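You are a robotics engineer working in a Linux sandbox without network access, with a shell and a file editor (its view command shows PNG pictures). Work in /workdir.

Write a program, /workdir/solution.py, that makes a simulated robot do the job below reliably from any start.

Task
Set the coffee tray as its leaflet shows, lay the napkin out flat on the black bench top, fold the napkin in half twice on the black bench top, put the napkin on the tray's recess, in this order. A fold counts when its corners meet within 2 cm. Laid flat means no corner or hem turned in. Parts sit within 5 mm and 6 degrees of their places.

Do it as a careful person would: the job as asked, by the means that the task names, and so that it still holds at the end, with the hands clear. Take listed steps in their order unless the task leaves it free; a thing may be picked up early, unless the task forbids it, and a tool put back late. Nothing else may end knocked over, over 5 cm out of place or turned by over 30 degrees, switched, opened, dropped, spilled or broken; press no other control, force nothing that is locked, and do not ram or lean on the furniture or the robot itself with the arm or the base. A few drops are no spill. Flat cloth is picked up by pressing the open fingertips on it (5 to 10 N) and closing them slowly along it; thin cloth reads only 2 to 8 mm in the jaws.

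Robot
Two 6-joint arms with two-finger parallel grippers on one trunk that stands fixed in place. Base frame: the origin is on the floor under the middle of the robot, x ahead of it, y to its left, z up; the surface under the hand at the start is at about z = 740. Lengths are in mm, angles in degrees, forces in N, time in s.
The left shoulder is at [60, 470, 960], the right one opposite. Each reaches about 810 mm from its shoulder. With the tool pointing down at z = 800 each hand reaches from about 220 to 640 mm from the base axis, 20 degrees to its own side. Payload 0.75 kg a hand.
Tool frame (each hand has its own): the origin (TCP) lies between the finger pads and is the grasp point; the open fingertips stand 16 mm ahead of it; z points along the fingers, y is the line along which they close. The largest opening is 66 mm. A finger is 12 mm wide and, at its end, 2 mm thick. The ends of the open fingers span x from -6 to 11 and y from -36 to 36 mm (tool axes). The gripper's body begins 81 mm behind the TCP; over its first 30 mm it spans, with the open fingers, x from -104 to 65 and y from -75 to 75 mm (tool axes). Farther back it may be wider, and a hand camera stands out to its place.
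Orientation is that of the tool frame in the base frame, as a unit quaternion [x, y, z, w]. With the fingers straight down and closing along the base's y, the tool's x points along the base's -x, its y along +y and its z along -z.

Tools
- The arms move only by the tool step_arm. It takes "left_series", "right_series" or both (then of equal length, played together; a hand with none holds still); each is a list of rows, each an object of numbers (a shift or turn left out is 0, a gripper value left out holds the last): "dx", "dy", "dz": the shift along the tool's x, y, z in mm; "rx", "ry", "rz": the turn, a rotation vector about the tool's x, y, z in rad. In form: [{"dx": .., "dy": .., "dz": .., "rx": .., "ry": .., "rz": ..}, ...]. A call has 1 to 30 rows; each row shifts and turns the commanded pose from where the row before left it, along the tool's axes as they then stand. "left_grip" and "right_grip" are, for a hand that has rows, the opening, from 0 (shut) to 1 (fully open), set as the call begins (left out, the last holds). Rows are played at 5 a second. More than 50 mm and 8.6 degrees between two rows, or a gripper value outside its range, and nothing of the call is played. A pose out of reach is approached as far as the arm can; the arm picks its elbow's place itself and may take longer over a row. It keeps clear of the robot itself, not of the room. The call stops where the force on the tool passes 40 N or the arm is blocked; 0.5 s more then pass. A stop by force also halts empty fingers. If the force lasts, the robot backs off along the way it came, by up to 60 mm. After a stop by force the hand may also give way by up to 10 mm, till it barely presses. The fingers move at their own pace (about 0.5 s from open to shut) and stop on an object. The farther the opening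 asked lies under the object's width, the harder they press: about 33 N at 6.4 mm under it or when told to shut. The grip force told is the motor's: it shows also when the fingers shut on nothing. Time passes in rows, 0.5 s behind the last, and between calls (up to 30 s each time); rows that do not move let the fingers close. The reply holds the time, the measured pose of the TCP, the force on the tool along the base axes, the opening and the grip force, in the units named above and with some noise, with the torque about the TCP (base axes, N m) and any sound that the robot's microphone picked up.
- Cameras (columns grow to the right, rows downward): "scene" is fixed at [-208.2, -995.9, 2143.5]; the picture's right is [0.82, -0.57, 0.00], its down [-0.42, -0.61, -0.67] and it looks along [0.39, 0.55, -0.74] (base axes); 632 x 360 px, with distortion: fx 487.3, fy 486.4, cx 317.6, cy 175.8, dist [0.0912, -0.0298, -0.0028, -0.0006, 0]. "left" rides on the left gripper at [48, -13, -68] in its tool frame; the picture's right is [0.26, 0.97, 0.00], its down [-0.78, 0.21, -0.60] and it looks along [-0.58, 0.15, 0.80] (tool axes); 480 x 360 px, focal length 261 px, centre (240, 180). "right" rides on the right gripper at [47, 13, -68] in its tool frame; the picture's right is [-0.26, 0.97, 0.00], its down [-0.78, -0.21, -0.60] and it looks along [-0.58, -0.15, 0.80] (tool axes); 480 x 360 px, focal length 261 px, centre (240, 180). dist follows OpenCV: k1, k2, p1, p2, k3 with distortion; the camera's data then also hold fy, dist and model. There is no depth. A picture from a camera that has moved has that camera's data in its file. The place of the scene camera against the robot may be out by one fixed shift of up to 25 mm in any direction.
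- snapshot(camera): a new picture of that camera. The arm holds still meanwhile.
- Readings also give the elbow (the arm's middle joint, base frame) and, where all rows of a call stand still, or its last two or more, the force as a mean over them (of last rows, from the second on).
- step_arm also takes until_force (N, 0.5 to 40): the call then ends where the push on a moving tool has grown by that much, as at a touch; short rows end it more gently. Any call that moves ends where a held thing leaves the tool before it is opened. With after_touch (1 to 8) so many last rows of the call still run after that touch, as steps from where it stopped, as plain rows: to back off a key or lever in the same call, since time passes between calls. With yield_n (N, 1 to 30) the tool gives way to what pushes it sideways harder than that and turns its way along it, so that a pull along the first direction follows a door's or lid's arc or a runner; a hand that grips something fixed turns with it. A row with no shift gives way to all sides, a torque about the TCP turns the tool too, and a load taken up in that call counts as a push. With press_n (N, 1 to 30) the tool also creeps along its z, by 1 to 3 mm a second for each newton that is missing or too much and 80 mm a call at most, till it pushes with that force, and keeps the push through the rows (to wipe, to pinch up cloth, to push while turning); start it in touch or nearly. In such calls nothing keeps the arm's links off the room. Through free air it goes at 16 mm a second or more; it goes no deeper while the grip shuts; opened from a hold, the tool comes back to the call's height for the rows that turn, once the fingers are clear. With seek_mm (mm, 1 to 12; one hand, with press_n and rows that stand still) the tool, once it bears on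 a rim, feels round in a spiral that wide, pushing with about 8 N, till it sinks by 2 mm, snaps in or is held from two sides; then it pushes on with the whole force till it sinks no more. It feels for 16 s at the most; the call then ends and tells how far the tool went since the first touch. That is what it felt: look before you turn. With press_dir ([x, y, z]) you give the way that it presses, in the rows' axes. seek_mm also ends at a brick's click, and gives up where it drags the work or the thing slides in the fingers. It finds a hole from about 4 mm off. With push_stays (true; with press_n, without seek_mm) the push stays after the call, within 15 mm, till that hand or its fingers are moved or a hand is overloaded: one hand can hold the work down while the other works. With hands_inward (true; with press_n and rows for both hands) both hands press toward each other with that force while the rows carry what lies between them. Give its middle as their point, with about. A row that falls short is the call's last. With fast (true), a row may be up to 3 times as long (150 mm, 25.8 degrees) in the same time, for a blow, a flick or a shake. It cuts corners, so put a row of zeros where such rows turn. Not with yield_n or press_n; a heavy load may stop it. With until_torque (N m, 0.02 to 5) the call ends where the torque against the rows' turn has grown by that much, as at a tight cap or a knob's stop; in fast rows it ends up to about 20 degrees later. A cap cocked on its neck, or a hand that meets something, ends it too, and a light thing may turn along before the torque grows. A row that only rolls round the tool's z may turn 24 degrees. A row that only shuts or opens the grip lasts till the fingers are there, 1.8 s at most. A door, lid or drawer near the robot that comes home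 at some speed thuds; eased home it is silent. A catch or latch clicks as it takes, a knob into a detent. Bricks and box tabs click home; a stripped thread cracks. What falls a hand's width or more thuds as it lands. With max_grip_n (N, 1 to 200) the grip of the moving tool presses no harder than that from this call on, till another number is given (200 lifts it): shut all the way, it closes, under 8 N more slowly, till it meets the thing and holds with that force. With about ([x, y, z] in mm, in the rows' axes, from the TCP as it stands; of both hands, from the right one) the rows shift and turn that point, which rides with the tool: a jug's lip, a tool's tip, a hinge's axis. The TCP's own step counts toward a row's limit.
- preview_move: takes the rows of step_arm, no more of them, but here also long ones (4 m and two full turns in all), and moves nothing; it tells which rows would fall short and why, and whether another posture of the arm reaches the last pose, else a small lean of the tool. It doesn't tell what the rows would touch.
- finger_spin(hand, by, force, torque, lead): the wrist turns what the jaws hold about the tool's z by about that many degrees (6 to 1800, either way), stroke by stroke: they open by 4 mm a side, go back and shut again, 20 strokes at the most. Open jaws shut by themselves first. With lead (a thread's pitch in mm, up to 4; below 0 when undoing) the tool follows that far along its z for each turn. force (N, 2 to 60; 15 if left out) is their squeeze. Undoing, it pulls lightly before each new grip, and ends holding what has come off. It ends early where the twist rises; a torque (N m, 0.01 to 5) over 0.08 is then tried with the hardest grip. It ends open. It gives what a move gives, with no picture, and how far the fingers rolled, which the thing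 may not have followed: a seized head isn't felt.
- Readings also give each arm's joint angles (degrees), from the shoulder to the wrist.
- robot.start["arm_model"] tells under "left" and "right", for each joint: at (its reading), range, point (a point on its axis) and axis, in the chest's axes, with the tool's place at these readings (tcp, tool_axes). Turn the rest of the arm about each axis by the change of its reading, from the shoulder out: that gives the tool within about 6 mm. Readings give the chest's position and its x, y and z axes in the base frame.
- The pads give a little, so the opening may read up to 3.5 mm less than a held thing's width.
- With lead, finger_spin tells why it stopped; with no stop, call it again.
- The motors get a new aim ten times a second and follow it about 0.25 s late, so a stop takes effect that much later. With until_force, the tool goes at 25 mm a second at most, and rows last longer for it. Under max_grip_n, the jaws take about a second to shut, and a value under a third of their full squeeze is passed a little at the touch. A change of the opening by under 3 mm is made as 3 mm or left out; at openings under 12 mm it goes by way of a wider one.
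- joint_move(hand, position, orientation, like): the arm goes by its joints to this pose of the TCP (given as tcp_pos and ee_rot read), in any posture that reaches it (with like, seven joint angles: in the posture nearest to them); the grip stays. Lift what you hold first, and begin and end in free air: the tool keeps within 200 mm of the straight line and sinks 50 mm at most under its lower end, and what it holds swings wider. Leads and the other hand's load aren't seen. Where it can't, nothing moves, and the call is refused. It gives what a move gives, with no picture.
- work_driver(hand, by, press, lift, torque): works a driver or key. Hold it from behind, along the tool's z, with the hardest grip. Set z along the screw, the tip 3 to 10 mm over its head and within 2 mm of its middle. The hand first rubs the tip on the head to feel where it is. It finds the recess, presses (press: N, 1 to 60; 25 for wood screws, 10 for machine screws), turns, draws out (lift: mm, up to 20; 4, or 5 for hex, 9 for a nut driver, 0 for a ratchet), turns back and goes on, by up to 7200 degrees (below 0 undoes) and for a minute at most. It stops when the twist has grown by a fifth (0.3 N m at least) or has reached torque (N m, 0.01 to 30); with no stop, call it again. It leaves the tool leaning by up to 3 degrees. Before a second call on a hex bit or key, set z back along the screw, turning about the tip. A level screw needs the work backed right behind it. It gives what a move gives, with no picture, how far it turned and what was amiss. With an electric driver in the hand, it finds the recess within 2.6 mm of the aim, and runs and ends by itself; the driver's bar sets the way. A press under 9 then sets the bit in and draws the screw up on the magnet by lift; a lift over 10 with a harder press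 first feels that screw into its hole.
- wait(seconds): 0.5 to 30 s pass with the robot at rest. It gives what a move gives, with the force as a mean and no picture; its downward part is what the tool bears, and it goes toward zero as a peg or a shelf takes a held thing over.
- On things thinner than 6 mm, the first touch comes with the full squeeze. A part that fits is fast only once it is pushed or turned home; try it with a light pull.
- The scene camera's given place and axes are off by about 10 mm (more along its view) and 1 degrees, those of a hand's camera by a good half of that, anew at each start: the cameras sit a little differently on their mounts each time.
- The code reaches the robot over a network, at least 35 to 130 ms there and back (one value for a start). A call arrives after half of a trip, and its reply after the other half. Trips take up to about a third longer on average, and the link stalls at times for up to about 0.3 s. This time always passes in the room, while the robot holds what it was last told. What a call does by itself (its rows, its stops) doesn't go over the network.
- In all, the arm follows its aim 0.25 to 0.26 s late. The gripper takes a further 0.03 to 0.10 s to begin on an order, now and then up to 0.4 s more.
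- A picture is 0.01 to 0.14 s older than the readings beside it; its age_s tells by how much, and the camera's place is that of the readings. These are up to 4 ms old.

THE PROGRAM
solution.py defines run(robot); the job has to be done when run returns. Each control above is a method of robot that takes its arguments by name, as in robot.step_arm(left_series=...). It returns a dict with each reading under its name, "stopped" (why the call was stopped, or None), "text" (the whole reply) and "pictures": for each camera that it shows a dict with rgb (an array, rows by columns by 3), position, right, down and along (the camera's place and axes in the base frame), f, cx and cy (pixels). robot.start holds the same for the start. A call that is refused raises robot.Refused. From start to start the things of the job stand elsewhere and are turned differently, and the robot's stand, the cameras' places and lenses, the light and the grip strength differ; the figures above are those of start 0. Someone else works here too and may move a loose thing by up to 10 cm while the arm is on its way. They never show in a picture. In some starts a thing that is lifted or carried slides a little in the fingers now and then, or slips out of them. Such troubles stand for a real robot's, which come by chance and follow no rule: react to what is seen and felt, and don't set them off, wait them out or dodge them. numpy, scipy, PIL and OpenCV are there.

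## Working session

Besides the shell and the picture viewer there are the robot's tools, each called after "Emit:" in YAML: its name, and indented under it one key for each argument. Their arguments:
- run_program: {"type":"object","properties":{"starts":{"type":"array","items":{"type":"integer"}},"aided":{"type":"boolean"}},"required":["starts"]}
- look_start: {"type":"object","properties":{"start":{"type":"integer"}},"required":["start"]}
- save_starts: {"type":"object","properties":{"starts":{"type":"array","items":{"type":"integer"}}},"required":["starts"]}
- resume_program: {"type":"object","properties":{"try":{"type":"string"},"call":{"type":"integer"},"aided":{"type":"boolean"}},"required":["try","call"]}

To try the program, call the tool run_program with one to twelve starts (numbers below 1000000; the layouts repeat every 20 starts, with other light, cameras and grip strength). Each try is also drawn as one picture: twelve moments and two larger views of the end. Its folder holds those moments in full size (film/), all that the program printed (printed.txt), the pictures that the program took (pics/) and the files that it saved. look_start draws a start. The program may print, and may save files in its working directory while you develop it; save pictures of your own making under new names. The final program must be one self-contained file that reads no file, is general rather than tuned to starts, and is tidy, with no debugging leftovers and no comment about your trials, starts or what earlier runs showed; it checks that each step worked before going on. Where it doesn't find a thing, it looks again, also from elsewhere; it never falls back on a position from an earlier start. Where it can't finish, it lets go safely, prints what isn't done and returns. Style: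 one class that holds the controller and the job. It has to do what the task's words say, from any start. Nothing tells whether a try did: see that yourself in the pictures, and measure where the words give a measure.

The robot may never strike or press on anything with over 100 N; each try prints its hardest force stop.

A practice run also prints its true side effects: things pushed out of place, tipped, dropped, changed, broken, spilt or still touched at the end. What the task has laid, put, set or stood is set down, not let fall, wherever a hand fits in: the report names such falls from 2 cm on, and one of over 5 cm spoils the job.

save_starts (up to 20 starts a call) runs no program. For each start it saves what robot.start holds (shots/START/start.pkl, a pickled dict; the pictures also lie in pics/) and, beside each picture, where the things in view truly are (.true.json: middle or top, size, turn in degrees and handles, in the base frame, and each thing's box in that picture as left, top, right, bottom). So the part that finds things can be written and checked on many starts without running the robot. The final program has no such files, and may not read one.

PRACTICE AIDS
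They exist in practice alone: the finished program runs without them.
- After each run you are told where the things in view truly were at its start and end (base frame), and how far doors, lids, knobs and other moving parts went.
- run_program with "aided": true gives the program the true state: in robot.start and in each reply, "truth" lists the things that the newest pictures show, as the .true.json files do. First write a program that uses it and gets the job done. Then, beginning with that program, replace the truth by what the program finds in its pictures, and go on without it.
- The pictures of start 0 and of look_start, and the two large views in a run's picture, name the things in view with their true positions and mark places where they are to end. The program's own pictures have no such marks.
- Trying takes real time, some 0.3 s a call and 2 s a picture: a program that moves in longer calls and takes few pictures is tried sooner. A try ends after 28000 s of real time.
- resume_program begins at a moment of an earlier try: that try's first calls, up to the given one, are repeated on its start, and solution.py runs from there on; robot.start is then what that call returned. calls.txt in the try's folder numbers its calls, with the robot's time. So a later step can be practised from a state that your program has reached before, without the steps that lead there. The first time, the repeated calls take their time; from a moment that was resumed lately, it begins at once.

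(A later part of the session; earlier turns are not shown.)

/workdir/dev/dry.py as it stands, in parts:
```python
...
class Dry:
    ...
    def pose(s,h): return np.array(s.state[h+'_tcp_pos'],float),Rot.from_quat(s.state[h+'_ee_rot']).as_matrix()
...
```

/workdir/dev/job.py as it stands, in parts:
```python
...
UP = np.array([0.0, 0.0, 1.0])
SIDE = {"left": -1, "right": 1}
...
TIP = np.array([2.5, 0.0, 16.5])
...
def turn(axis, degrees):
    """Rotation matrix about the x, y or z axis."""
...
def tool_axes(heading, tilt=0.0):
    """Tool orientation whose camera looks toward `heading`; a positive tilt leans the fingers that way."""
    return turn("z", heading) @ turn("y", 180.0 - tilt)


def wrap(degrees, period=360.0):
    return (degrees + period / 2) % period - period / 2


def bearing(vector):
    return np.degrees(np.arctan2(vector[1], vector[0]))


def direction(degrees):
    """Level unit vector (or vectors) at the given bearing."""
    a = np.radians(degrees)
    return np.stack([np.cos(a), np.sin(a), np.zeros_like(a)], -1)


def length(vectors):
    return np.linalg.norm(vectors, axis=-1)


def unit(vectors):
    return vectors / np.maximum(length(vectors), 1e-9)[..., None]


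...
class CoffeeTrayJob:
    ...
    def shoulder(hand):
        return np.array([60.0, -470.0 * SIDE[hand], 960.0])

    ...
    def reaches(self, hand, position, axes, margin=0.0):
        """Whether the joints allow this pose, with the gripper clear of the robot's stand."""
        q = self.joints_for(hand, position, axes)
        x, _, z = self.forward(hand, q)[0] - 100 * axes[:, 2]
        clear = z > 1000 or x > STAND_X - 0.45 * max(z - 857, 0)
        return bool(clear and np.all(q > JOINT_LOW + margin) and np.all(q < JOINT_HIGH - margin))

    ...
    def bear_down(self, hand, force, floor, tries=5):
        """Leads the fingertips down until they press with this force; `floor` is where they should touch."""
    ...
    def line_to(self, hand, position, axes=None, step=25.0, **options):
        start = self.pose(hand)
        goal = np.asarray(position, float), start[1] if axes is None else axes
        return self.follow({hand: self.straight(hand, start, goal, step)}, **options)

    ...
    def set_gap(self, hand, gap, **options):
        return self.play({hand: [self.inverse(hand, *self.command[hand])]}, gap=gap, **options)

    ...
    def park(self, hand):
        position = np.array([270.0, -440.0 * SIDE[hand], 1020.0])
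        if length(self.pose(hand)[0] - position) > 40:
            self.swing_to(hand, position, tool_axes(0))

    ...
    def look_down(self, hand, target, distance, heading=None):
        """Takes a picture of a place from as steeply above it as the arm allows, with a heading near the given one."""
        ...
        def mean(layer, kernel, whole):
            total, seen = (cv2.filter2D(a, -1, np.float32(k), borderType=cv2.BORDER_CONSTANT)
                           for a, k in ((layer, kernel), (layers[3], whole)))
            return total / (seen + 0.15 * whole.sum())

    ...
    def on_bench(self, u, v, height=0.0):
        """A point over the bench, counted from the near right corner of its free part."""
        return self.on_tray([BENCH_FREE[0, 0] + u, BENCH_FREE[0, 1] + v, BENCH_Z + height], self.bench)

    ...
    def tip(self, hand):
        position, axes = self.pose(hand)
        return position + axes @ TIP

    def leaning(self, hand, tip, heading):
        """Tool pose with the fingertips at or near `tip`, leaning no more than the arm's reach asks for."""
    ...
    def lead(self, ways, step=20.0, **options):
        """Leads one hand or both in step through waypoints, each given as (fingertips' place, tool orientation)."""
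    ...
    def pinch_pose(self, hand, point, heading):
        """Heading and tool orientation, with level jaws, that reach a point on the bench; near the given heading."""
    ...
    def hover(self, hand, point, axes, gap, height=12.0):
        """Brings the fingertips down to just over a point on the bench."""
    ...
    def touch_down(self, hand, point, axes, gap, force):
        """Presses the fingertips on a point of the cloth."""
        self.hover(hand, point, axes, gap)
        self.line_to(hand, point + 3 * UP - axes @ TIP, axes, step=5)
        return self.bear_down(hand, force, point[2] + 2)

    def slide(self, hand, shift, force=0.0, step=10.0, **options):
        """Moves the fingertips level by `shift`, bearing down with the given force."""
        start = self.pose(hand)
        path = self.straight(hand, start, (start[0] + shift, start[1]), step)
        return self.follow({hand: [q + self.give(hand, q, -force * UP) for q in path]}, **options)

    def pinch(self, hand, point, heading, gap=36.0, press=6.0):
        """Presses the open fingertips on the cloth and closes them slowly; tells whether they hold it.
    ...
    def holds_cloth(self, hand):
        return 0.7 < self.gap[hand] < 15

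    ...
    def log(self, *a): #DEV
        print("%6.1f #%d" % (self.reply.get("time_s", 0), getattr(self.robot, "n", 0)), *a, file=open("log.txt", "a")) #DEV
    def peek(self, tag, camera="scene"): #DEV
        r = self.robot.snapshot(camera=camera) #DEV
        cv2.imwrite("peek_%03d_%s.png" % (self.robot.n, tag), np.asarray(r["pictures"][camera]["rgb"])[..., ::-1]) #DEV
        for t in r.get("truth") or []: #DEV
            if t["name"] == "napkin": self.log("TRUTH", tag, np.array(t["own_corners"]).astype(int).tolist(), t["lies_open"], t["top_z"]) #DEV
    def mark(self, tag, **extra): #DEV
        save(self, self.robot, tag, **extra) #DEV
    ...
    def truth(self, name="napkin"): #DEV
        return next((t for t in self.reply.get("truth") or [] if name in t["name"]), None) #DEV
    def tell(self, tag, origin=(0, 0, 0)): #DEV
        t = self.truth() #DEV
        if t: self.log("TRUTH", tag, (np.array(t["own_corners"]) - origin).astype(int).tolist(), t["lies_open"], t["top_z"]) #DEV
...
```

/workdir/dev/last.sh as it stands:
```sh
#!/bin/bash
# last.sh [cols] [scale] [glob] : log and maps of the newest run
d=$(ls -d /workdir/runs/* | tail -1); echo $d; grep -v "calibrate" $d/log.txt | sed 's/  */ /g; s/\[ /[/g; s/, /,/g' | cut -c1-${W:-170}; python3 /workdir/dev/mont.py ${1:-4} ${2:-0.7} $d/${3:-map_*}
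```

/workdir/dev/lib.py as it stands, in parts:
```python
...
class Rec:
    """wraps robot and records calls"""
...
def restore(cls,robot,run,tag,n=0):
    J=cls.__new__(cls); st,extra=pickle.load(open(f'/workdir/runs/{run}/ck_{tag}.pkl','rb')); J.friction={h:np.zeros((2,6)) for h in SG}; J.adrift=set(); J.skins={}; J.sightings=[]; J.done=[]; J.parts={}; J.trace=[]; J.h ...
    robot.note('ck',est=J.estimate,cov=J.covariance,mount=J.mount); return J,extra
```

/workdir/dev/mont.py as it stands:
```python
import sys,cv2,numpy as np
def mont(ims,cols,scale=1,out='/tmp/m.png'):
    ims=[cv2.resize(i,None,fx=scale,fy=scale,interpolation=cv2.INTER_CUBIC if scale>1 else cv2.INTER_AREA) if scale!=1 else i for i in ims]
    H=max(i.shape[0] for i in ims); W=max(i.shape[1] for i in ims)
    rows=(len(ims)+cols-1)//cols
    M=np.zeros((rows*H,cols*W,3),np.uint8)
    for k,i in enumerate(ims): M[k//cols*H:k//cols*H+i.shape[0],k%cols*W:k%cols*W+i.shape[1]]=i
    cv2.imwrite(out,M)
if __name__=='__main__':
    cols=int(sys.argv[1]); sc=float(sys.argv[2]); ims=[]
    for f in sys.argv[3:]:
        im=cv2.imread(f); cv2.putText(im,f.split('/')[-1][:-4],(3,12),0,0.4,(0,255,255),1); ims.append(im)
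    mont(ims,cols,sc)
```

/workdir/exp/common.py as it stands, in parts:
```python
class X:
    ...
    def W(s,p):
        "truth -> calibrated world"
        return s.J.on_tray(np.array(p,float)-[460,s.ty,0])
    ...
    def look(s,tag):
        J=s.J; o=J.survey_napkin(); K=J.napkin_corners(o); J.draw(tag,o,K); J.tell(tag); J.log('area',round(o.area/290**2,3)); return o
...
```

View /tmp/m.png

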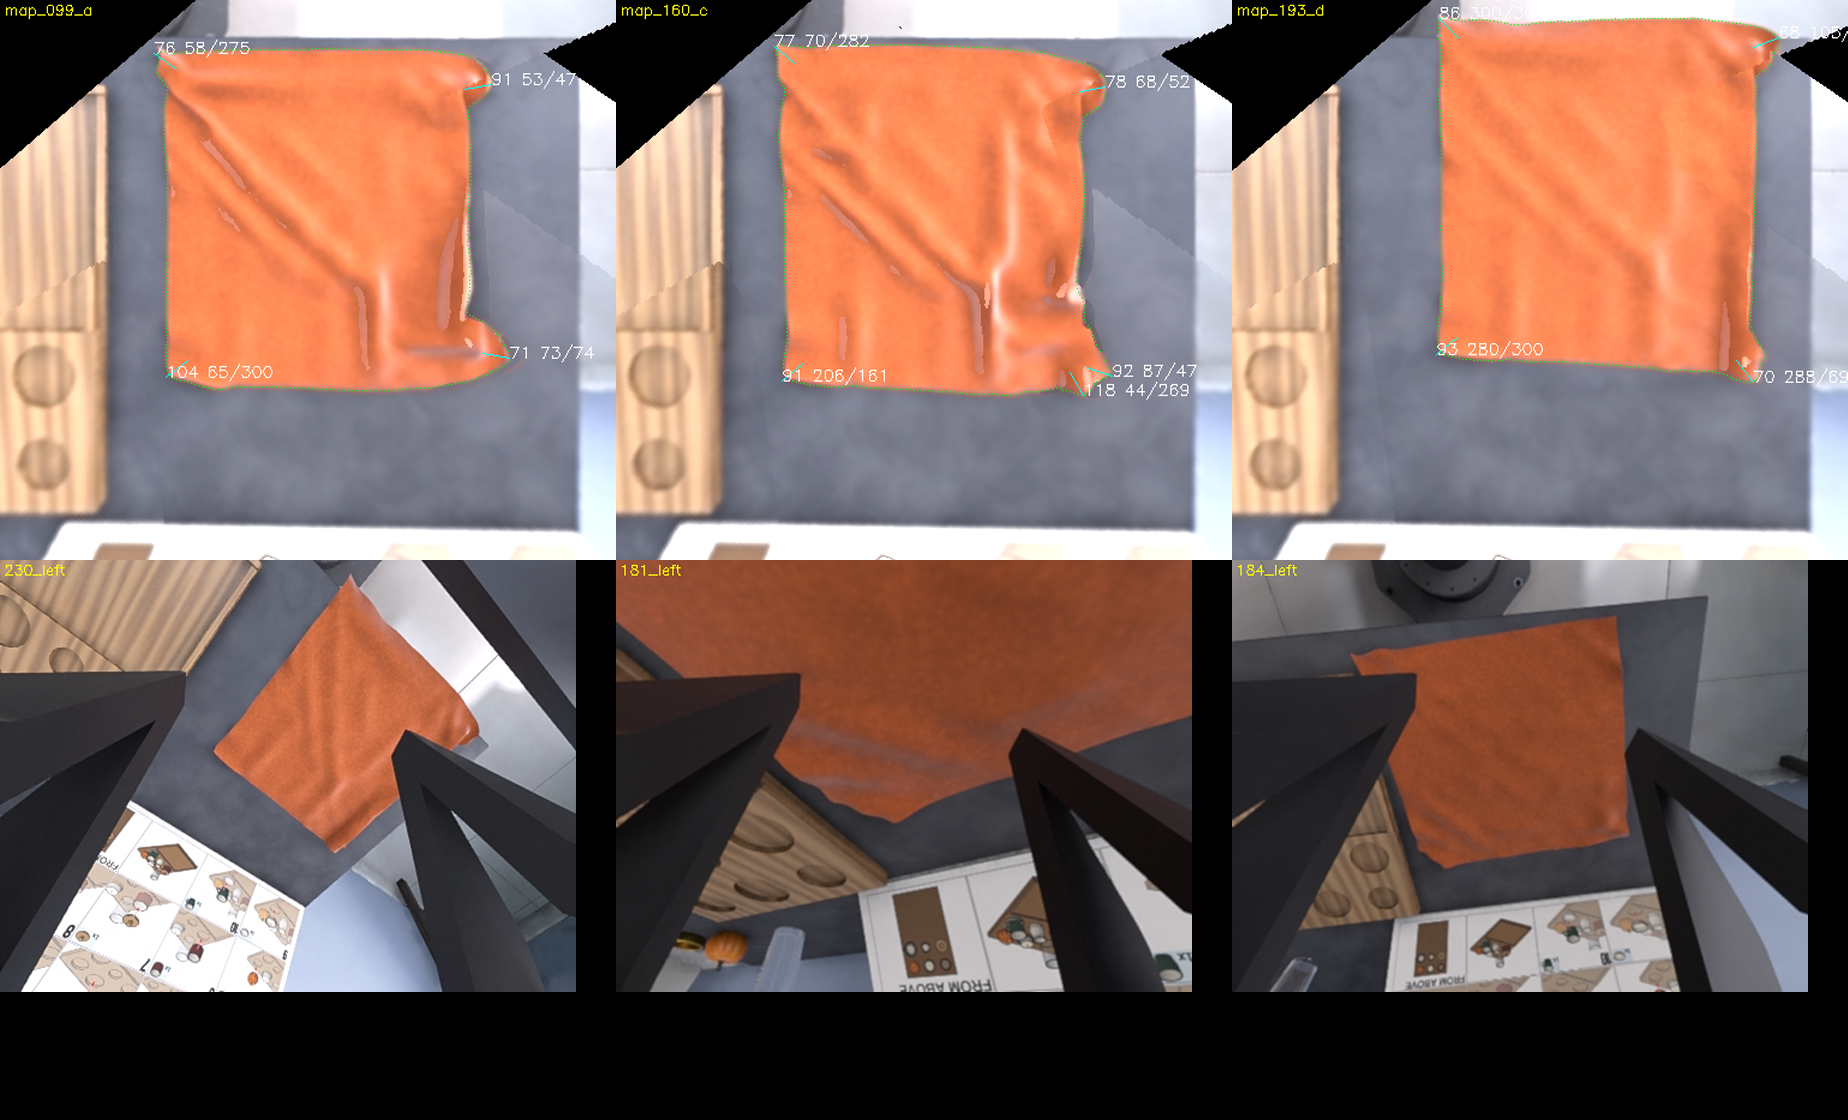

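```bash
cd /workdir && cat >> exp/common.py <<'E'
    def plough(s,a,way,run,pull=25,z=3,gap=66,turn_=0,force=4,h='left'):
        "skim from a along way, then press and drag on"
        J=s.J; d=direction(way); w=way+turn_; w=w if abs(wrap(w-bearing(a-J.shoulder(h))))<90 else w+180
        P=[J.pinch_pose(h,p,w) for p in (a,a+(run+pull)*d)]; hd,R=max([p for p in P if p],key=lambda p:p[1][2,2]); J.heading[h]=hd
        J.hover(h,a,R,gap,z); t0=J.tip(h)-a
        if run: J.line_to(h,a+run*d+z*UP-R@TIP,R,step=10,rest=1)
        t1=J.tip(h)-a-run*d
        if pull: J.bear_down(h,force,742); J.slide(h,pull*d,force,rest=1)
        J.log('plough',round(hd),t0.round(),t1.round(),(J.tip(h)-a-(run+pull)*d).round(),J.truth()['lies_open'],J.truth()['top_z'])
        J.line_to(h,J.pose(h)[0]+[0,0,45])
E
cat > exp/r5.py <<'E'
exec(open('/workdir/exp/common.py').read())
def run(robot):
    robot=Rec(robot); J,e=restore(CoffeeTrayJob,robot,'024_start0','flat',95); x=X(J,robot)
    J.park('right'); C=x.C()
    x.plough(C[1]+[-15,15,0],-45,0,50,gap=0,turn_=90)
    x.look('a')
    for t in (0.5,0.2,0.8):
        C=x.C(); a=C[2]+t*(C[1]-C[2]); n=np.cross(UP,unit(C[1]-C[2]))
        x.plough(a+225*n,bearing(n),48,18)
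    x.look('b')
    for off in (268,278):
        C=x.C(); d=unit(C[1]-C[2]); n=np.cross(UP,d); 
        x.plough(C[2]+off*n+150*d,bearing(d),130,20,gap=0); C=x.C()
        x.plough(C[2]+off*n+150*d,bearing(-d),125,15,gap=0)
        x.look('c')
    C=x.C()
    for k in (1,2,3,0):
        C=x.C(); d=unit(C[k]-C.mean(0)); x.plough(C[k]-50*d,bearing(d),35,30,gap=0,turn_=0)
    x.look('d'); J.mark('d')
E
python3 dev/build.py exp/r5.py && python3 dev/dry.py 024_start0 95 | tail -3
```

```text
dry ok: calls 128 rows 641 cpu 2
```

Emit:
resume_program:
  try: "024_start0"
  call: 95
  aided: true

```text
start 0: the program ran to its end; ended at 395 s after 135 calls; force stops 1, the hardest at 40 N; side effects: none; picture: runs/041_start0/film.png
truly, at the start (base frame, mm): small water glass middle [610.0, -238.0, 776.0], turned -57.0 degrees; brass candle dish middle [503.0, -238.0, 746.0], turned -80.0 degrees; mini pumpkin middle [724.0, -266.0, 763.0], turned -94.0 degrees; red sugar pot middle [415.0, -242.0, 759.0], turned -90.0 degrees; little cream jug middle [333.0, -235.0, 766.0], turned -163.0 degrees; little saucer middle [381.0, -321.0, 748.0], turned -96.0 degrees; green coffee cup middle [298.0, -318.0, 765.0], turned -84.0 degrees; wooden sugar lid middle [482.0, -319.0, 753.0], turned -84.0 degrees; night light candle middle [590.0, -313.0, 751.0], turned -112.0 degrees; napkin middle [500.0, 206.0, 757.0], its own corners [[496.0, 313.0, 742.0], [491.0, 222.0, 740.0], [450.0, 119.0, 741.0], [461.0, 116.0, 743.0]], 21% lying open; black bench top top [545.0, 33.0, 740.0], turned 90.0 degrees; tray's recess top [391.0, -72.0, 748.0], turned -90.0 degrees; oak coffee tray middle [460.0, -72.0, 749.0], turned -90.0 degrees; raffia spool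 middle [395.0, -435.0, 754.0], turned -90.0 degrees; pin frog middle [315.0, -435.0, 750.0], turned -90.0 degrees; stem tape middle [475.0, -435.0, 749.0], turned -90.0 degrees
truly, at the end (base frame, mm): small water glass middle [610.0, -238.0, 776.0], turned -57.0 degrees; mini pumpkin middle [724.0, -266.0, 763.0], turned -94.0 degrees; red sugar pot middle [415.0, -242.0, 759.0], turned -90.0 degrees; little cream jug middle [333.0, -235.0, 766.0], turned -163.0 degrees; little saucer middle [381.0, -321.0, 748.0], turned -96.0 degrees; green coffee cup middle [298.0, -318.0, 765.0], turned -84.0 degrees; wooden sugar lid middle [482.0, -319.0, 753.0], turned -84.0 degrees; night light candle middle [590.0, -313.0, 751.0], turned -112.0 degrees; napkin middle [432.0, 313.0, 741.0], its own corners [[580.0, 460.0, 725.0], [563.0, 174.0, 753.0], [287.0, 162.0, 743.0], [286.0, 451.0, 735.0]], 95% lying open; black bench top top [545.0, 33.0, 740.0], turned 90.0 degrees; tray's recess top [391.0, -72.0, 748.0], turned -90.0 degrees; pin frog middle [315.0, -435.0, 750.0], turned -90.0 degrees; raffia spool middle [395.0, -435.0, 754.0], turned -90.0 degrees; brown box right front ear middle [317.0, -592.0, 741.0], turned to -0.0 degrees (shut 90.0, open 0.0); brown box inner wall middle [430.0, -532.0, 741.0], turned to -0.0 degrees (shut 90.0, open 0.0); stem tape middle [475.0, -435.0, 749.0], turned -90.0 degrees
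truly, parts that move: brown box right front ear turns from 90 (shut) to 0 (open) degrees: -0 at the start, -0 to -0 on the way, -0 at the end; brown box inner wall turns from 90 (shut) to 0 (open) degrees: -0 at the start, -0 to -0 on the way, -0 at the end
```

```bash
cd /workdir && dev/last.sh 5 0.8
```

```text
/workdir/runs/041_start0
 191.5 #102 plough 87 [0. -1. 4.] [0. -1. 4.] [-1. 2. 4.] 0.91 759.0
 201.5 #107 TRUTH a [[552,358,750],[556,67,753],[275,56,745],[298,338,741]] 0.9 759.0
 201.5 #107 area 0.958
 216.9 #116 plough -88 [0. 0. 3.] [-0. -1. 4.] [-3. -0. 2.] 0.89 756.0
 230.2 #126 plough -89 [0. -0. 4.] [1. -2. 5.] [-1. -3. 2.] 0.9 759.0
 245.4 #137 plough -91 [-1. -0. 2.] [-1. -1. 4.] [-4. -4. 2.] 0.88 759.0
 253.5 #142 TRUTH b [[548,458,749],[551,167,753],[280,146,746],[294,425,741]] 0.88 759.0
 253.5 #142 area 0.928
 268.7 #150 STOPPED stopped in row 4 (left hand): the force on the tool passed its limit at 40 N (the readings are from after the stop); the commanded pose is now the mea
 268.7 #150 plough 4 [1. -1. 2.] [-1. -1. 3.] [-17. -4. 2.] 0.86 762.0
 285.8 #162 plough 4 [-2. 0. 2.] [3. 1. 3.] [3. -0. 1.] 0.89 760.0
 293.5 #167 TRUTH c [[549,452,745],[550,167,753],[279,146,746],[284,429,741]] 0.89 760.0
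 293.5 #167 area 0.933
 310.7 #177 plough 4 [0. -1. 3.] [1. 1. 2.] [-8. 3. -18.] 0.88 758.0
 325.6 #187 plough 4 [1. -0. 3.] [2. 0. 3.] [3. -1. 1.] 0.89 759.0
 333.3 #192 TRUTH c [[559,457,722],[555,174,753],[284,156,746],[291,440,740]] 0.89 759.0
 333.3 #192 area 0.918
 343.5 #198 plough -45 [0. 0. 4.] [1. -0. 3.] [1. 1. 3.] 0.93 761.0
 357.9 #207 plough -133 [0. 0. 3.] [0. -1. 4.] [3. 0. 1.] 0.95 758.0
 374.5 #218 plough -46 [1. -0. 3.] [2. -1. 4.] [2. 0. 1.] 0.97 753.0
 386.0 #225 plough 46 [-1. 1. 3.] [1. 0. 3.] [-2. 2. -2.] 0.95 753.0
 394.8 #230 TRUTH d [[580,460,725],[563,174,753],[287,162,743],[286,451,735]] 0.95 753.0
 394.8 #230 area 0.957
 394.8 #230 CHECKPOINT d call 230
```

View /tmp/m.png

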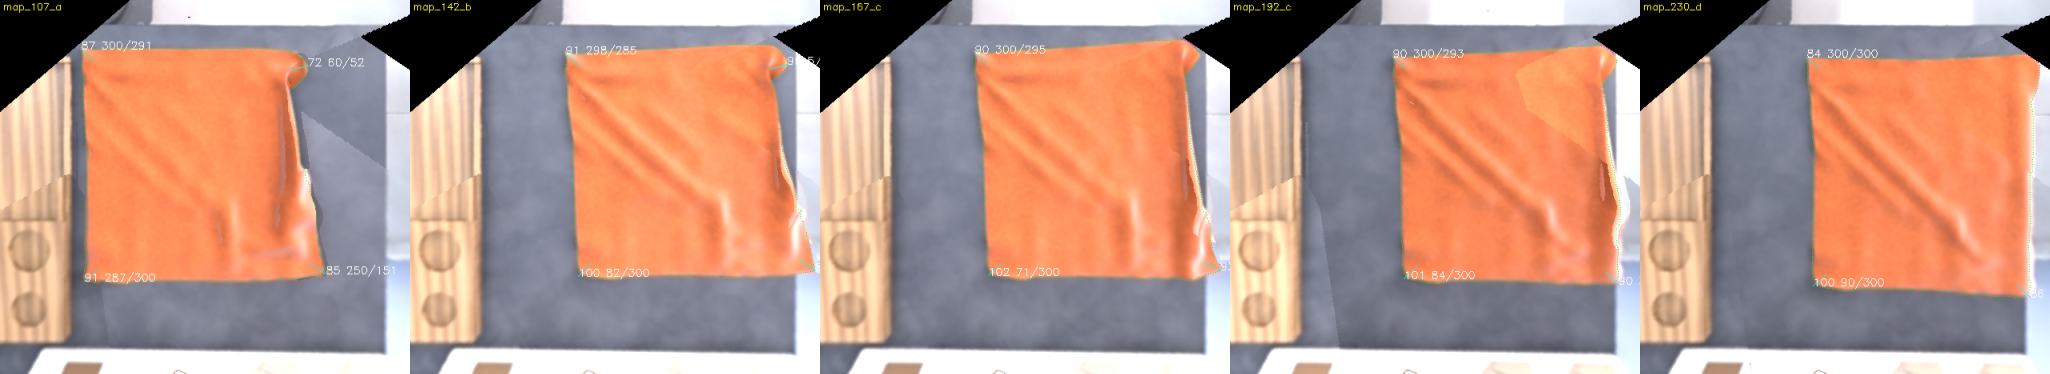

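```bash
cd /workdir && cat >> exp/common.py <<'E'
    def axes_at(s,h,p,heading,least=20,pitch=0):
        J=s.J
        for t in range(least,80,2):
            R=turn('y',-pitch)@tool_axes(heading,t)
            if J.reaches(h,p-R@TIP,R,3): return R
        return None
    def grab(s,h,p,heading,least=20,gap=36,press=6):
        J=s.J; R=s.axes_at(h,p,heading,least); J.heading[h]=heading
        J.touch_down(h,p,R,gap,press); t=J.tip(h)-p
        J.set_gap(h,0,max_grip_n=7); J.set_gap(h,0,max_grip_n=200); J.log('grab',h,round(np.degrees(np.arccos(-R[2,2]))),t.round(1),J.gap[h]); return J.holds_cloth(h)
    def go(s,pts,sp,v=175,least=20,step=20,**k):
        "pts: (u,z[,pitch]); hands keep headings +-90"
        J=s.J; W={h:[] for h in SIDE}
        for u,z,*pi in pts:
            for h,side in SIDE.items():
                p=J.on_bench(u,v-side*sp/2,z)
                c=[(abs(q-(pi or [0])[0])+np.degrees(np.arccos(-R[2,2])),q,R) for q in range(-30,70,5) for R in [s.axes_at(h,p,90*side,least,q)] if R is not None]
                W[h].append((p,min(c,key=lambda c:c[0]+abs(c[1]-(pi or [0])[0])*.2)[2]))
        return J.lead(W,step,**k)
    def ungrab(s,gap=40,force=3):
        J=s.J
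        for h in SIDE:
            if force: J.bear_down(h,force,742)
            J.set_gap(h,gap)
        for h in SIDE:
            p,R=J.pose(h); J.line_to(h,p+25*UP,step=8); J.line_to(h,p+50*UP-30*R[:,2])
    def hem_grab(s,inside,side_in=12,gap=36):
        J=s.J; C=s.C(); o=np.argsort(C[:,0])[:2]; a,b=C[o[np.argsort(C[o,1])]]; d=unit(b-a); n=np.cross(d,UP)
        s.grab('right',a+side_in*d+inside*n,bearing(d),gap=gap); s.grab('left',b-side_in*d+inside*n,bearing(-d),gap=gap)
        s.sp=length(J.tip('left')-J.tip('right')); J.tell('held'); return s.sp
E
cat > exp/r6.py <<'E'
exec(open('/workdir/exp/common.py').read())
def run(robot):
    robot=Rec(robot); J,e=restore(CoffeeTrayJob,robot,'041_start0','d',230); x=X(J,robot)
    C=x.C(); x.plough(C[2]+0.45*(C[1]-C[2])+[0,15,0],-90,0,82); J.tell('moved'); x.look('a'); J.mark('a'); J.park('left')
    for inside in (23,10):
        sp=x.hem_grab(inside); J.log(sp); J.peek('held','right')
        x.go([(90,80),(200,300),(345,300)],sp); J.tell('hang'); J.log(J.gap); J.peek('hang','left')
        x.go([(335,240),(295,225),(55,10),(35,4)],sp,rest=2); J.tell('laid')
        x.ungrab(); J.park('right'); x.look('lay%d'%inside); J.mark('lay%d'%inside); J.park('left')
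E
python3 dev/build.py exp/r6.py && python3 dev/dry.py 041_start0 230 95 | tail -3
```

```text
dry ok: calls 90 rows 664 cpu 1
```

Emit:
resume_program:
  try: "041_start0"
  call: 230
  aided: true

```text
start 0: the program ran to its end; ended at 561 s after 87 calls; force stops 1, the hardest at 40 N; side effects: none; picture: runs/042_start0/film.png
truly, at the start (base frame, mm): small water glass middle [610.0, -238.0, 776.0], turned -57.0 degrees; brass candle dish middle [503.0, -238.0, 746.0], turned -80.0 degrees; mini pumpkin middle [724.0, -266.0, 763.0], turned -94.0 degrees; red sugar pot middle [415.0, -242.0, 759.0], turned -90.0 degrees; little cream jug middle [333.0, -235.0, 766.0], turned -163.0 degrees; little saucer middle [381.0, -321.0, 748.0], turned -96.0 degrees; green coffee cup middle [298.0, -318.0, 765.0], turned -84.0 degrees; wooden sugar lid middle [482.0, -319.0, 753.0], turned -84.0 degrees; night light candle middle [590.0, -313.0, 751.0], turned -112.0 degrees; napkin middle [500.0, 206.0, 757.0], its own corners [[496.0, 313.0, 742.0], [491.0, 222.0, 740.0], [450.0, 119.0, 741.0], [461.0, 116.0, 743.0]], 21% lying open; black bench top top [545.0, 33.0, 740.0], turned 90.0 degrees; tray's recess top [391.0, -72.0, 748.0], turned -90.0 degrees; oak coffee tray middle [460.0, -72.0, 749.0], turned -90.0 degrees; raffia spool middle [395.0, -435.0, 754.0], turned -90.0 degrees; pin frog middle [315.0, -435.0, 750.0], turned -90.0 degrees; stem tape middle [475.0, -435.0, 749.0], turned -90.0 degrees
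truly, at the end (base frame, mm): small water glass middle [610.0, -238.0, 776.0], turned -57.0 degrees; mini pumpkin middle [724.0, -266.0, 763.0], turned -94.0 degrees; red sugar pot middle [415.0, -242.0, 759.0], turned -90.0 degrees; little cream jug middle [333.0, -235.0, 766.0], turned -163.0 degrees; little saucer middle [381.0, -321.0, 748.0], turned -96.0 degrees; green coffee cup middle [298.0, -318.0, 765.0], turned -84.0 degrees; wooden sugar lid middle [482.0, -319.0, 753.0], turned -84.0 degrees; night light candle middle [590.0, -313.0, 751.0], turned -112.0 degrees; napkin middle [379.0, 229.0, 743.0], its own corners [[515.0, 373.0, 745.0], [492.0, 82.0, 753.0], [360.0, 96.0, 741.0], [308.0, 376.0, 743.0]], 76% lying open; black bench top top [545.0, 33.0, 740.0], turned 90.0 degrees; tray's recess top [391.0, -72.0, 748.0], turned -90.0 degrees; pin frog middle [315.0, -435.0, 750.0], turned -90.0 degrees; raffia spool middle [395.0, -435.0, 754.0], turned -90.0 degrees; brown box right front ear middle [317.0, -592.0, 741.0], turned to -0.0 degrees (shut 90.0, open 0.0); brown box inner wall middle [430.0, -532.0, 741.0], turned to -0.0 degrees (shut 90.0, open 0.0); stem tape middle [475.0, -435.0, 749.0], turned -90.0 degrees
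truly, parts that move: brown box right front ear turns from 90 (shut) to 0 (open) degrees: -0 at the start, -0 to -0 on the way, -0 at the end; brown box inner wall turns from 90 (shut) to 0 (open) degrees: -0 at the start, -0 to -0 on the way, -0 at the end; brown box wall top turns from 90 (shut) to 0 (open) degrees: -0 at the start, -0 to -0 on the way, -0 at the end
```

```bash
cd /workdir && dev/last.sh 4 0.9 '[mp][ae][pe]*.png'
```

```text
/workdir/runs/042_start0
 405.8 #235 plough -90 [-1. 1. 3.] [-1. 1. 3.] [1. 4. 2.] 0.98 753.0
 406.9 #236 TRUTH moved [[577,392,744],[565,102,753],[285,89,742],[286,382,741]] 0.98 753.0
 413.9 #240 TRUTH a [[577,392,744],[565,102,753],[285,89,742],[286,382,741]] 0.98 753.0
 413.9 #240 area 1.024
 413.9 #240 CHECKPOINT a call 240
 432.0 #249 grab right 20 [1.9 1.3 5.2] 1.7
 444.9 #256 grab left 20 [3. -0.8 3.2] 2.0
 444.9 #256 TRUTH held [[564,387,744],[548,96,753],[308,93,740],[301,382,740]] 0.89 757.0
 444.9 #256 263.7457016558887
 444.9 #257 TRUTH held [[564,387,744],[548,96,753],[308,93,740],[301,382,740]] 0.89 757.0
 452.8 #259 TRUTH hang [[604,364,781],[629,76,803],[606,78,1032],[600,358,1021]] 0.12 1048.0
 452.8 #259 {'left': 2.0,'right': 1.7}
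 452.8 #260 TRUTH hang [[610,364,781],[631,76,803],[606,78,1032],[600,358,1021]] 0.14 1048.0
 460.6 #262 TRUTH laid [[543,376,746],[535,84,753],[295,76,742],[299,353,740]] 0.87 757.0
 482.4 #275 TRUTH lay23 [[544,374,746],[534,84,753],[316,73,741],[297,359,744]] 0.87 757.0
 482.4 #275 area 0.916
 482.4 #275 CHECKPOINT lay23 call 275
 502.4 #286 grab right 20 [1.6 1.8 5.1] 3.1
 519.2 #296 grab left 20 [-0. -0.4 3.4] 2.0
 519.2 #296 TRUTH held [[529,379,745],[523,87,753],[327,81,740],[307,360,740]] 0.82 759.0
 519.2 #296 260.4875383175977
 519.2 #297 TRUTH held [[529,379,745],[523,87,753],[327,81,740],[307,360,740]] 0.82 759.0
 527.0 #299 TRUTH hang [[603,350,800],[626,65,845],[612,86,980],[605,354,1011]] 0.14 1048.0
 527.0 #299 {'left': 2.0,'right': 2.0}
 527.0 #300 TRUTH hang [[615,350,801],[629,64,846],[613,85,981],[605,355,1012]] 0.15 1049.0
 534.8 #302 TRUTH laid [[514,373,745],[492,81,753],[349,90,741],[300,375,740]] 0.76 758.0
 558.0 #316 TRUTH lay10 [[515,373,745],[492,82,753],[360,96,741],[308,376,743]] 0.76 760.0
 558.0 #316 area 0.796
 558.0 #316 CHECKPOINT lay10 call 316
```

View /tmp/m.png

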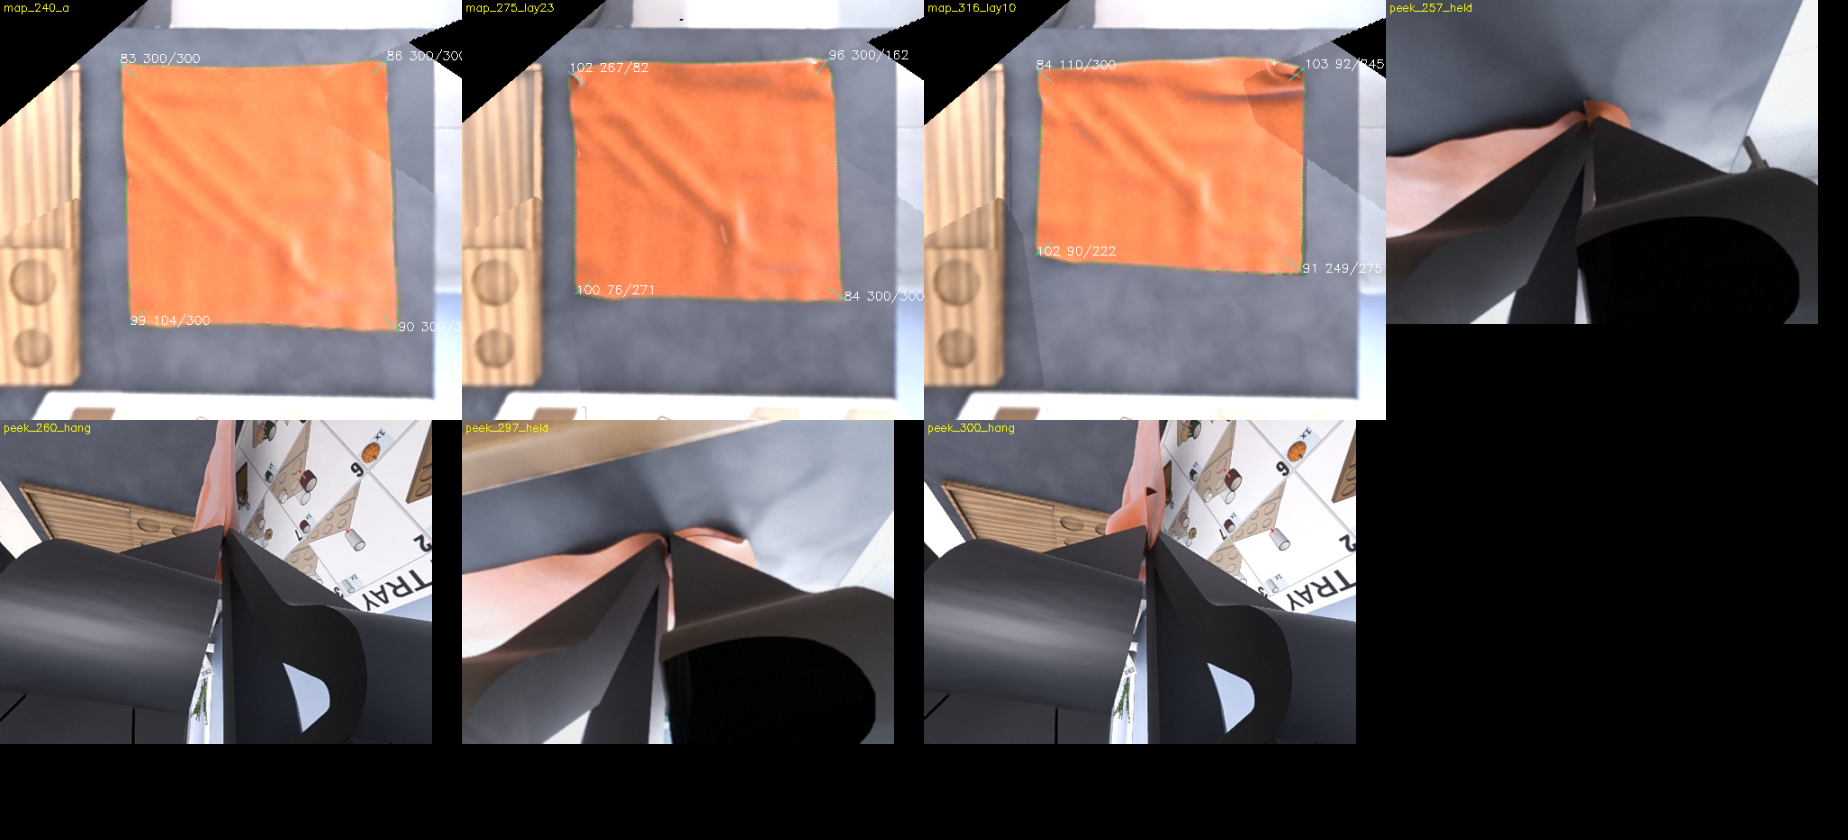

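```bash
cd /workdir
grep -v calibrate runs/038_start0/log.txt | sed 's/  */ /g; s/\[ /[/g; s/, /,/g' | cut -c1-150; python3 dev/mont.py 4 0.9 runs/038_start0/map_* runs/038_start0/peek_*_c.png
```

```text
 342.9 #197 TRUTH a [[511,397,741],[503,128,752],[225,125,730],[256,403,741]] 0.87 761.0
 342.9 #197 area 0.904
 355.4 #204 press right 40.1 [1.32 1.38 6.25] [0.6,-0.3,10.2] 85 85 33
 360.1 #206 firm right 2.0 [-1.57 3.37 6.66] [2.4,4.7,9.1] 85 85 33
 369.5 #211 press left 39.8 [1.34 0.84 1.6 ] [1.7,-0.5,10.8] 265 -95 0
 374.0 #213 firm left 2.0 [0.94 0.64 1.5 ] [2.1,-0.3,12.9] 265 -95 0
 379.0 #214 TRUTH hang [[532,366,769],[488,82,766],[474,62,782],[468,346,775]] 0.14 905.0
 379.0 #215 TRUTH hang [[527,366,768],[482,83,764],[468,63,780],[460,346,777]] 0.13 905.0
 379.0 #215 {'left': 2.0,'right': 2.0}
 383.4 #216 STOPPED None ["row 18 (row 18: the arm would meet the robot's body; short by 5.0 mm and 0.0 degrees)"]
 383.4 #216 TRUTH laid [[439,373,746],[428,81,750],[404,60,741],[418,341,741]] 0.49 761.0
 404.5 #229 TRUTH f1 [[442,373,747],[429,82,750],[405,61,741],[422,342,741]] 0.49 764.0
 404.5 #229 area 0.509
 404.5 #229 CHECKPOINT f1 call 229
 404.5 #230 TRUTH c [[442,373,747],[429,82,750],[405,61,741],[422,342,741]] 0.49 764.0
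 408.0 #233 TRUTH c [[442,373,747],[429,82,750],[405,61,741],[422,342,741]] 0.49 764.0
 415.3 #238 press left 39.8 [0.33 -0.12 1.22] [1.6,-0.3,12.8] -3 -3 0
 419.6 #240 firm left 3.4 [0.83 -1.45 1.26] [0.7,-0.7,12.1] -3 -3 0
 423.5 #241 TRUTH hang [[443,166,741],[418,152,763],[334,112,743],[367,260,750]] 0.19 907.0
 423.5 #242 TRUTH hang [[444,167,741],[419,153,764],[334,112,743],[367,260,750]] 0.19 907.0
 423.5 #242 {'left': 1.7,'right': 13.9}
 428.5 #243 TRUTH laid [[451,218,744],[448,233,770],[284,147,741],[368,264,748]] 0.32 777.0
 438.9 #250 TRUTH f2 [[451,218,744],[449,231,765],[284,146,741],[369,264,748]] 0.33 775.0
 438.9 #250 area 0.333
 438.9 #250 CHECKPOINT f2 call 250
 442.2 #253 TRUTH c [[451,218,744],[449,231,765],[284,146,741],[369,264,748]] 0.33 775.0
```

View /tmp/m.png

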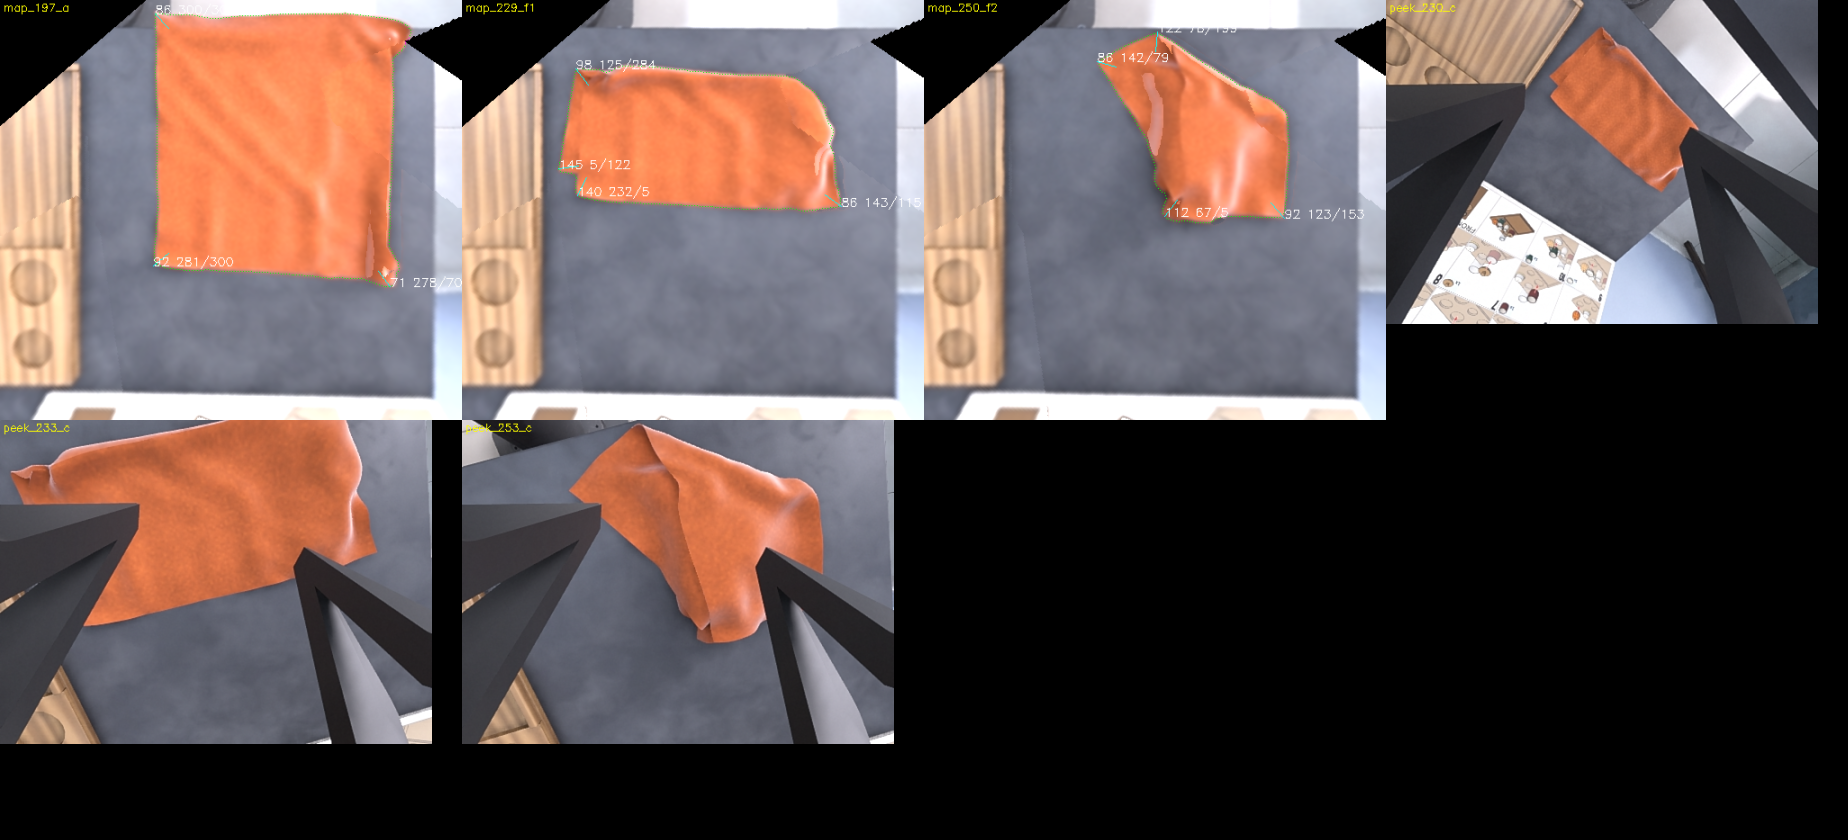

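```bash
cd /workdir && cat >> exp/common.py <<'E'
    def tc(s): return s.W(s.J.truth()['own_corners'])
    def uv(s,tag):
        J=s.J; o=J.on_bench(0,0); t=J.truth(); J.log(tag,(s.tc()-o).round().astype(int).tolist(),t['lies_open'],t['top_z']-740,'tips',[(J.tip(h)-o).round().astype(int).tolist() for h in('right','left')],[J.gap[h] for h in('right','left')])
    def lean_axes(s,h,p,heading):
        J=s.J; pos,R=J.leaning(h,p,heading); return pos+R@TIP,R
    def path(s,pts,heads,step=20,**k):
        "pts: list of {hand: point}"
        return s.J.lead({h:[s.lean_axes(h,p[h],heads[h]) for p in pts] for h in pts[0]},step,**k)
    def two(s,u,z,sp,v=175): return {h:s.J.on_bench(u,v-side*sp/2,z) for h,side in SIDE.items()}
E
cat > exp/r7.py <<'E'
exec(open('/workdir/exp/common.py').read())
def run(robot):
    robot=Rec(robot); J,e=restore(CoffeeTrayJob,robot,'042_start0','a',240); x=X(J,robot)
    J.park('left'); C=x.C(); K={'right':(2,1),'left':(3,0)}; H={'right':45,'left':-45}; R={}
    for h,(k,_) in K.items():
        C=x.C(); d=unit(unit(C[k-1]-C[k])+unit(C[(k+1)%4]-C[k])); J.pinch(h,C[k]+27*d,bearing(d)); R[h]=J.pose(h)[1]
    x.uv('held'); sp=length(J.tip('left')-J.tip('right'))-18; J.log('sp',sp); J.mark('held')
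    x.path([x.two(u,z,sp) for u,z in((75,60),(70,200),(25,305))],H); x.uv('hang')
    x.path([x.two(u,z,sp) for u,z in((35,255),(85,240))],H); x.uv('brush')
    x.path([x.two(u,z,sp) for u,z in((195,130),)],H); x.uv('half'); J.peek('half')
    for back,z in((75,70),(30,25),(0,5)):
        C=x.C(); d=unit(C[0]-C[1]); n=np.cross(d,UP); m=(C[0]+C[1])/2+(21+back)*n+z*UP
        J.lead({h:[(m-side*sp/2*d,R[h])] for h,side in SIDE.items()},15,rest=2); x.uv('back%d'%back)
        if back:
            for h in SIDE: J.peek('b',h)
    J.mark('laid')
    for h in SIDE: J.bear_down(h,3,743); J.set_gap(h,36)
    x.uv('open')
    for h in SIDE:
        p,A=J.pose(h); J.line_to(h,p+25*UP,step=8); J.line_to(h,p+50*UP-30*A[:,2])
    J.park('right'); x.look('f1'); x.uv('f1'); J.mark('f1'); J.look_down('left',x.C().mean(0)+[60,0,0],260,-20); J.peek('c','left')
E
python3 dev/build.py exp/r7.py && python3 dev/dry.py 042_start0 240 230 | tail -3
```

```text
dry ok: calls 46 rows 308 cpu 0
```

Emit:
resume_program:
  try: "042_start0"
  call: 240
  aided: true

```text
start 0: the program ran to its end; ended at 495 s after 55 calls; force stops 0; side effects: none; picture: runs/043_start0/film.png
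truly, at the start (base frame, mm): small water glass middle [610.0, -238.0, 776.0], turned -57.0 degrees; brass candle dish middle [503.0, -238.0, 746.0], turned -80.0 degrees; mini pumpkin middle [724.0, -266.0, 763.0], turned -94.0 degrees; red sugar pot middle [415.0, -242.0, 759.0], turned -90.0 degrees; little cream jug middle [333.0, -235.0, 766.0], turned -163.0 degrees; little saucer middle [381.0, -321.0, 748.0], turned -96.0 degrees; green coffee cup middle [298.0, -318.0, 765.0], turned -84.0 degrees; wooden sugar lid middle [482.0, -319.0, 753.0], turned -84.0 degrees; night light candle middle [590.0, -313.0, 751.0], turned -112.0 degrees; napkin middle [500.0, 206.0, 757.0], its own corners [[496.0, 313.0, 742.0], [491.0, 222.0, 740.0], [450.0, 119.0, 741.0], [461.0, 116.0, 743.0]], 21% lying open; black bench top top [545.0, 33.0, 740.0], turned 90.0 degrees; tray's recess top [391.0, -72.0, 748.0], turned -90.0 degrees; oak coffee tray middle [460.0, -72.0, 749.0], turned -90.0 degrees; raffia spool middle [395.0, -435.0, 754.0], turned -90.0 degrees; pin frog middle [315.0, -435.0, 750.0], turned -90.0 degrees; stem tape middle [475.0, -435.0, 749.0], turned -90.0 degrees
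truly, at the end (base frame, mm): small water glass middle [610.0, -238.0, 776.0], turned -57.0 degrees; mini pumpkin middle [724.0, -266.0, 763.0], turned -94.0 degrees; red sugar pot middle [415.0, -242.0, 759.0], turned -90.0 degrees; little cream jug middle [333.0, -235.0, 766.0], turned -163.0 degrees; little saucer middle [381.0, -321.0, 748.0], turned -96.0 degrees; green coffee cup middle [298.0, -318.0, 765.0], turned -84.0 degrees; wooden sugar lid middle [482.0, -319.0, 753.0], turned -84.0 degrees; night light candle middle [590.0, -313.0, 751.0], turned -112.0 degrees; napkin middle [408.0, 218.0, 745.0], its own corners [[333.0, 380.0, 741.0], [333.0, 85.0, 741.0], [353.0, 74.0, 749.0], [410.0, 328.0, 743.0]], 50% lying open; black bench top top [545.0, 33.0, 740.0], turned 90.0 degrees; tray's recess top [391.0, -72.0, 748.0], turned -90.0 degrees; pin frog middle [315.0, -435.0, 750.0], turned -90.0 degrees; raffia spool middle [395.0, -435.0, 754.0], turned -90.0 degrees; brown box right front ear middle [317.0, -592.0, 741.0], turned to -0.0 degrees (shut 90.0, open 0.0); brown box inner wall middle [430.0, -532.0, 741.0], turned to -0.0 degrees (shut 90.0, open 0.0); stem tape middle [475.0, -435.0, 749.0], turned -90.0 degrees
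truly, parts that move: brown box right front ear turns from 90 (shut) to 0 (open) degrees: -0 at the start, -0 to -0 on the way, -0 at the end; brown box inner wall turns from 90 (shut) to 0 (open) degrees: -0 at the start, -0 to -0 on the way, -0 at the end
```

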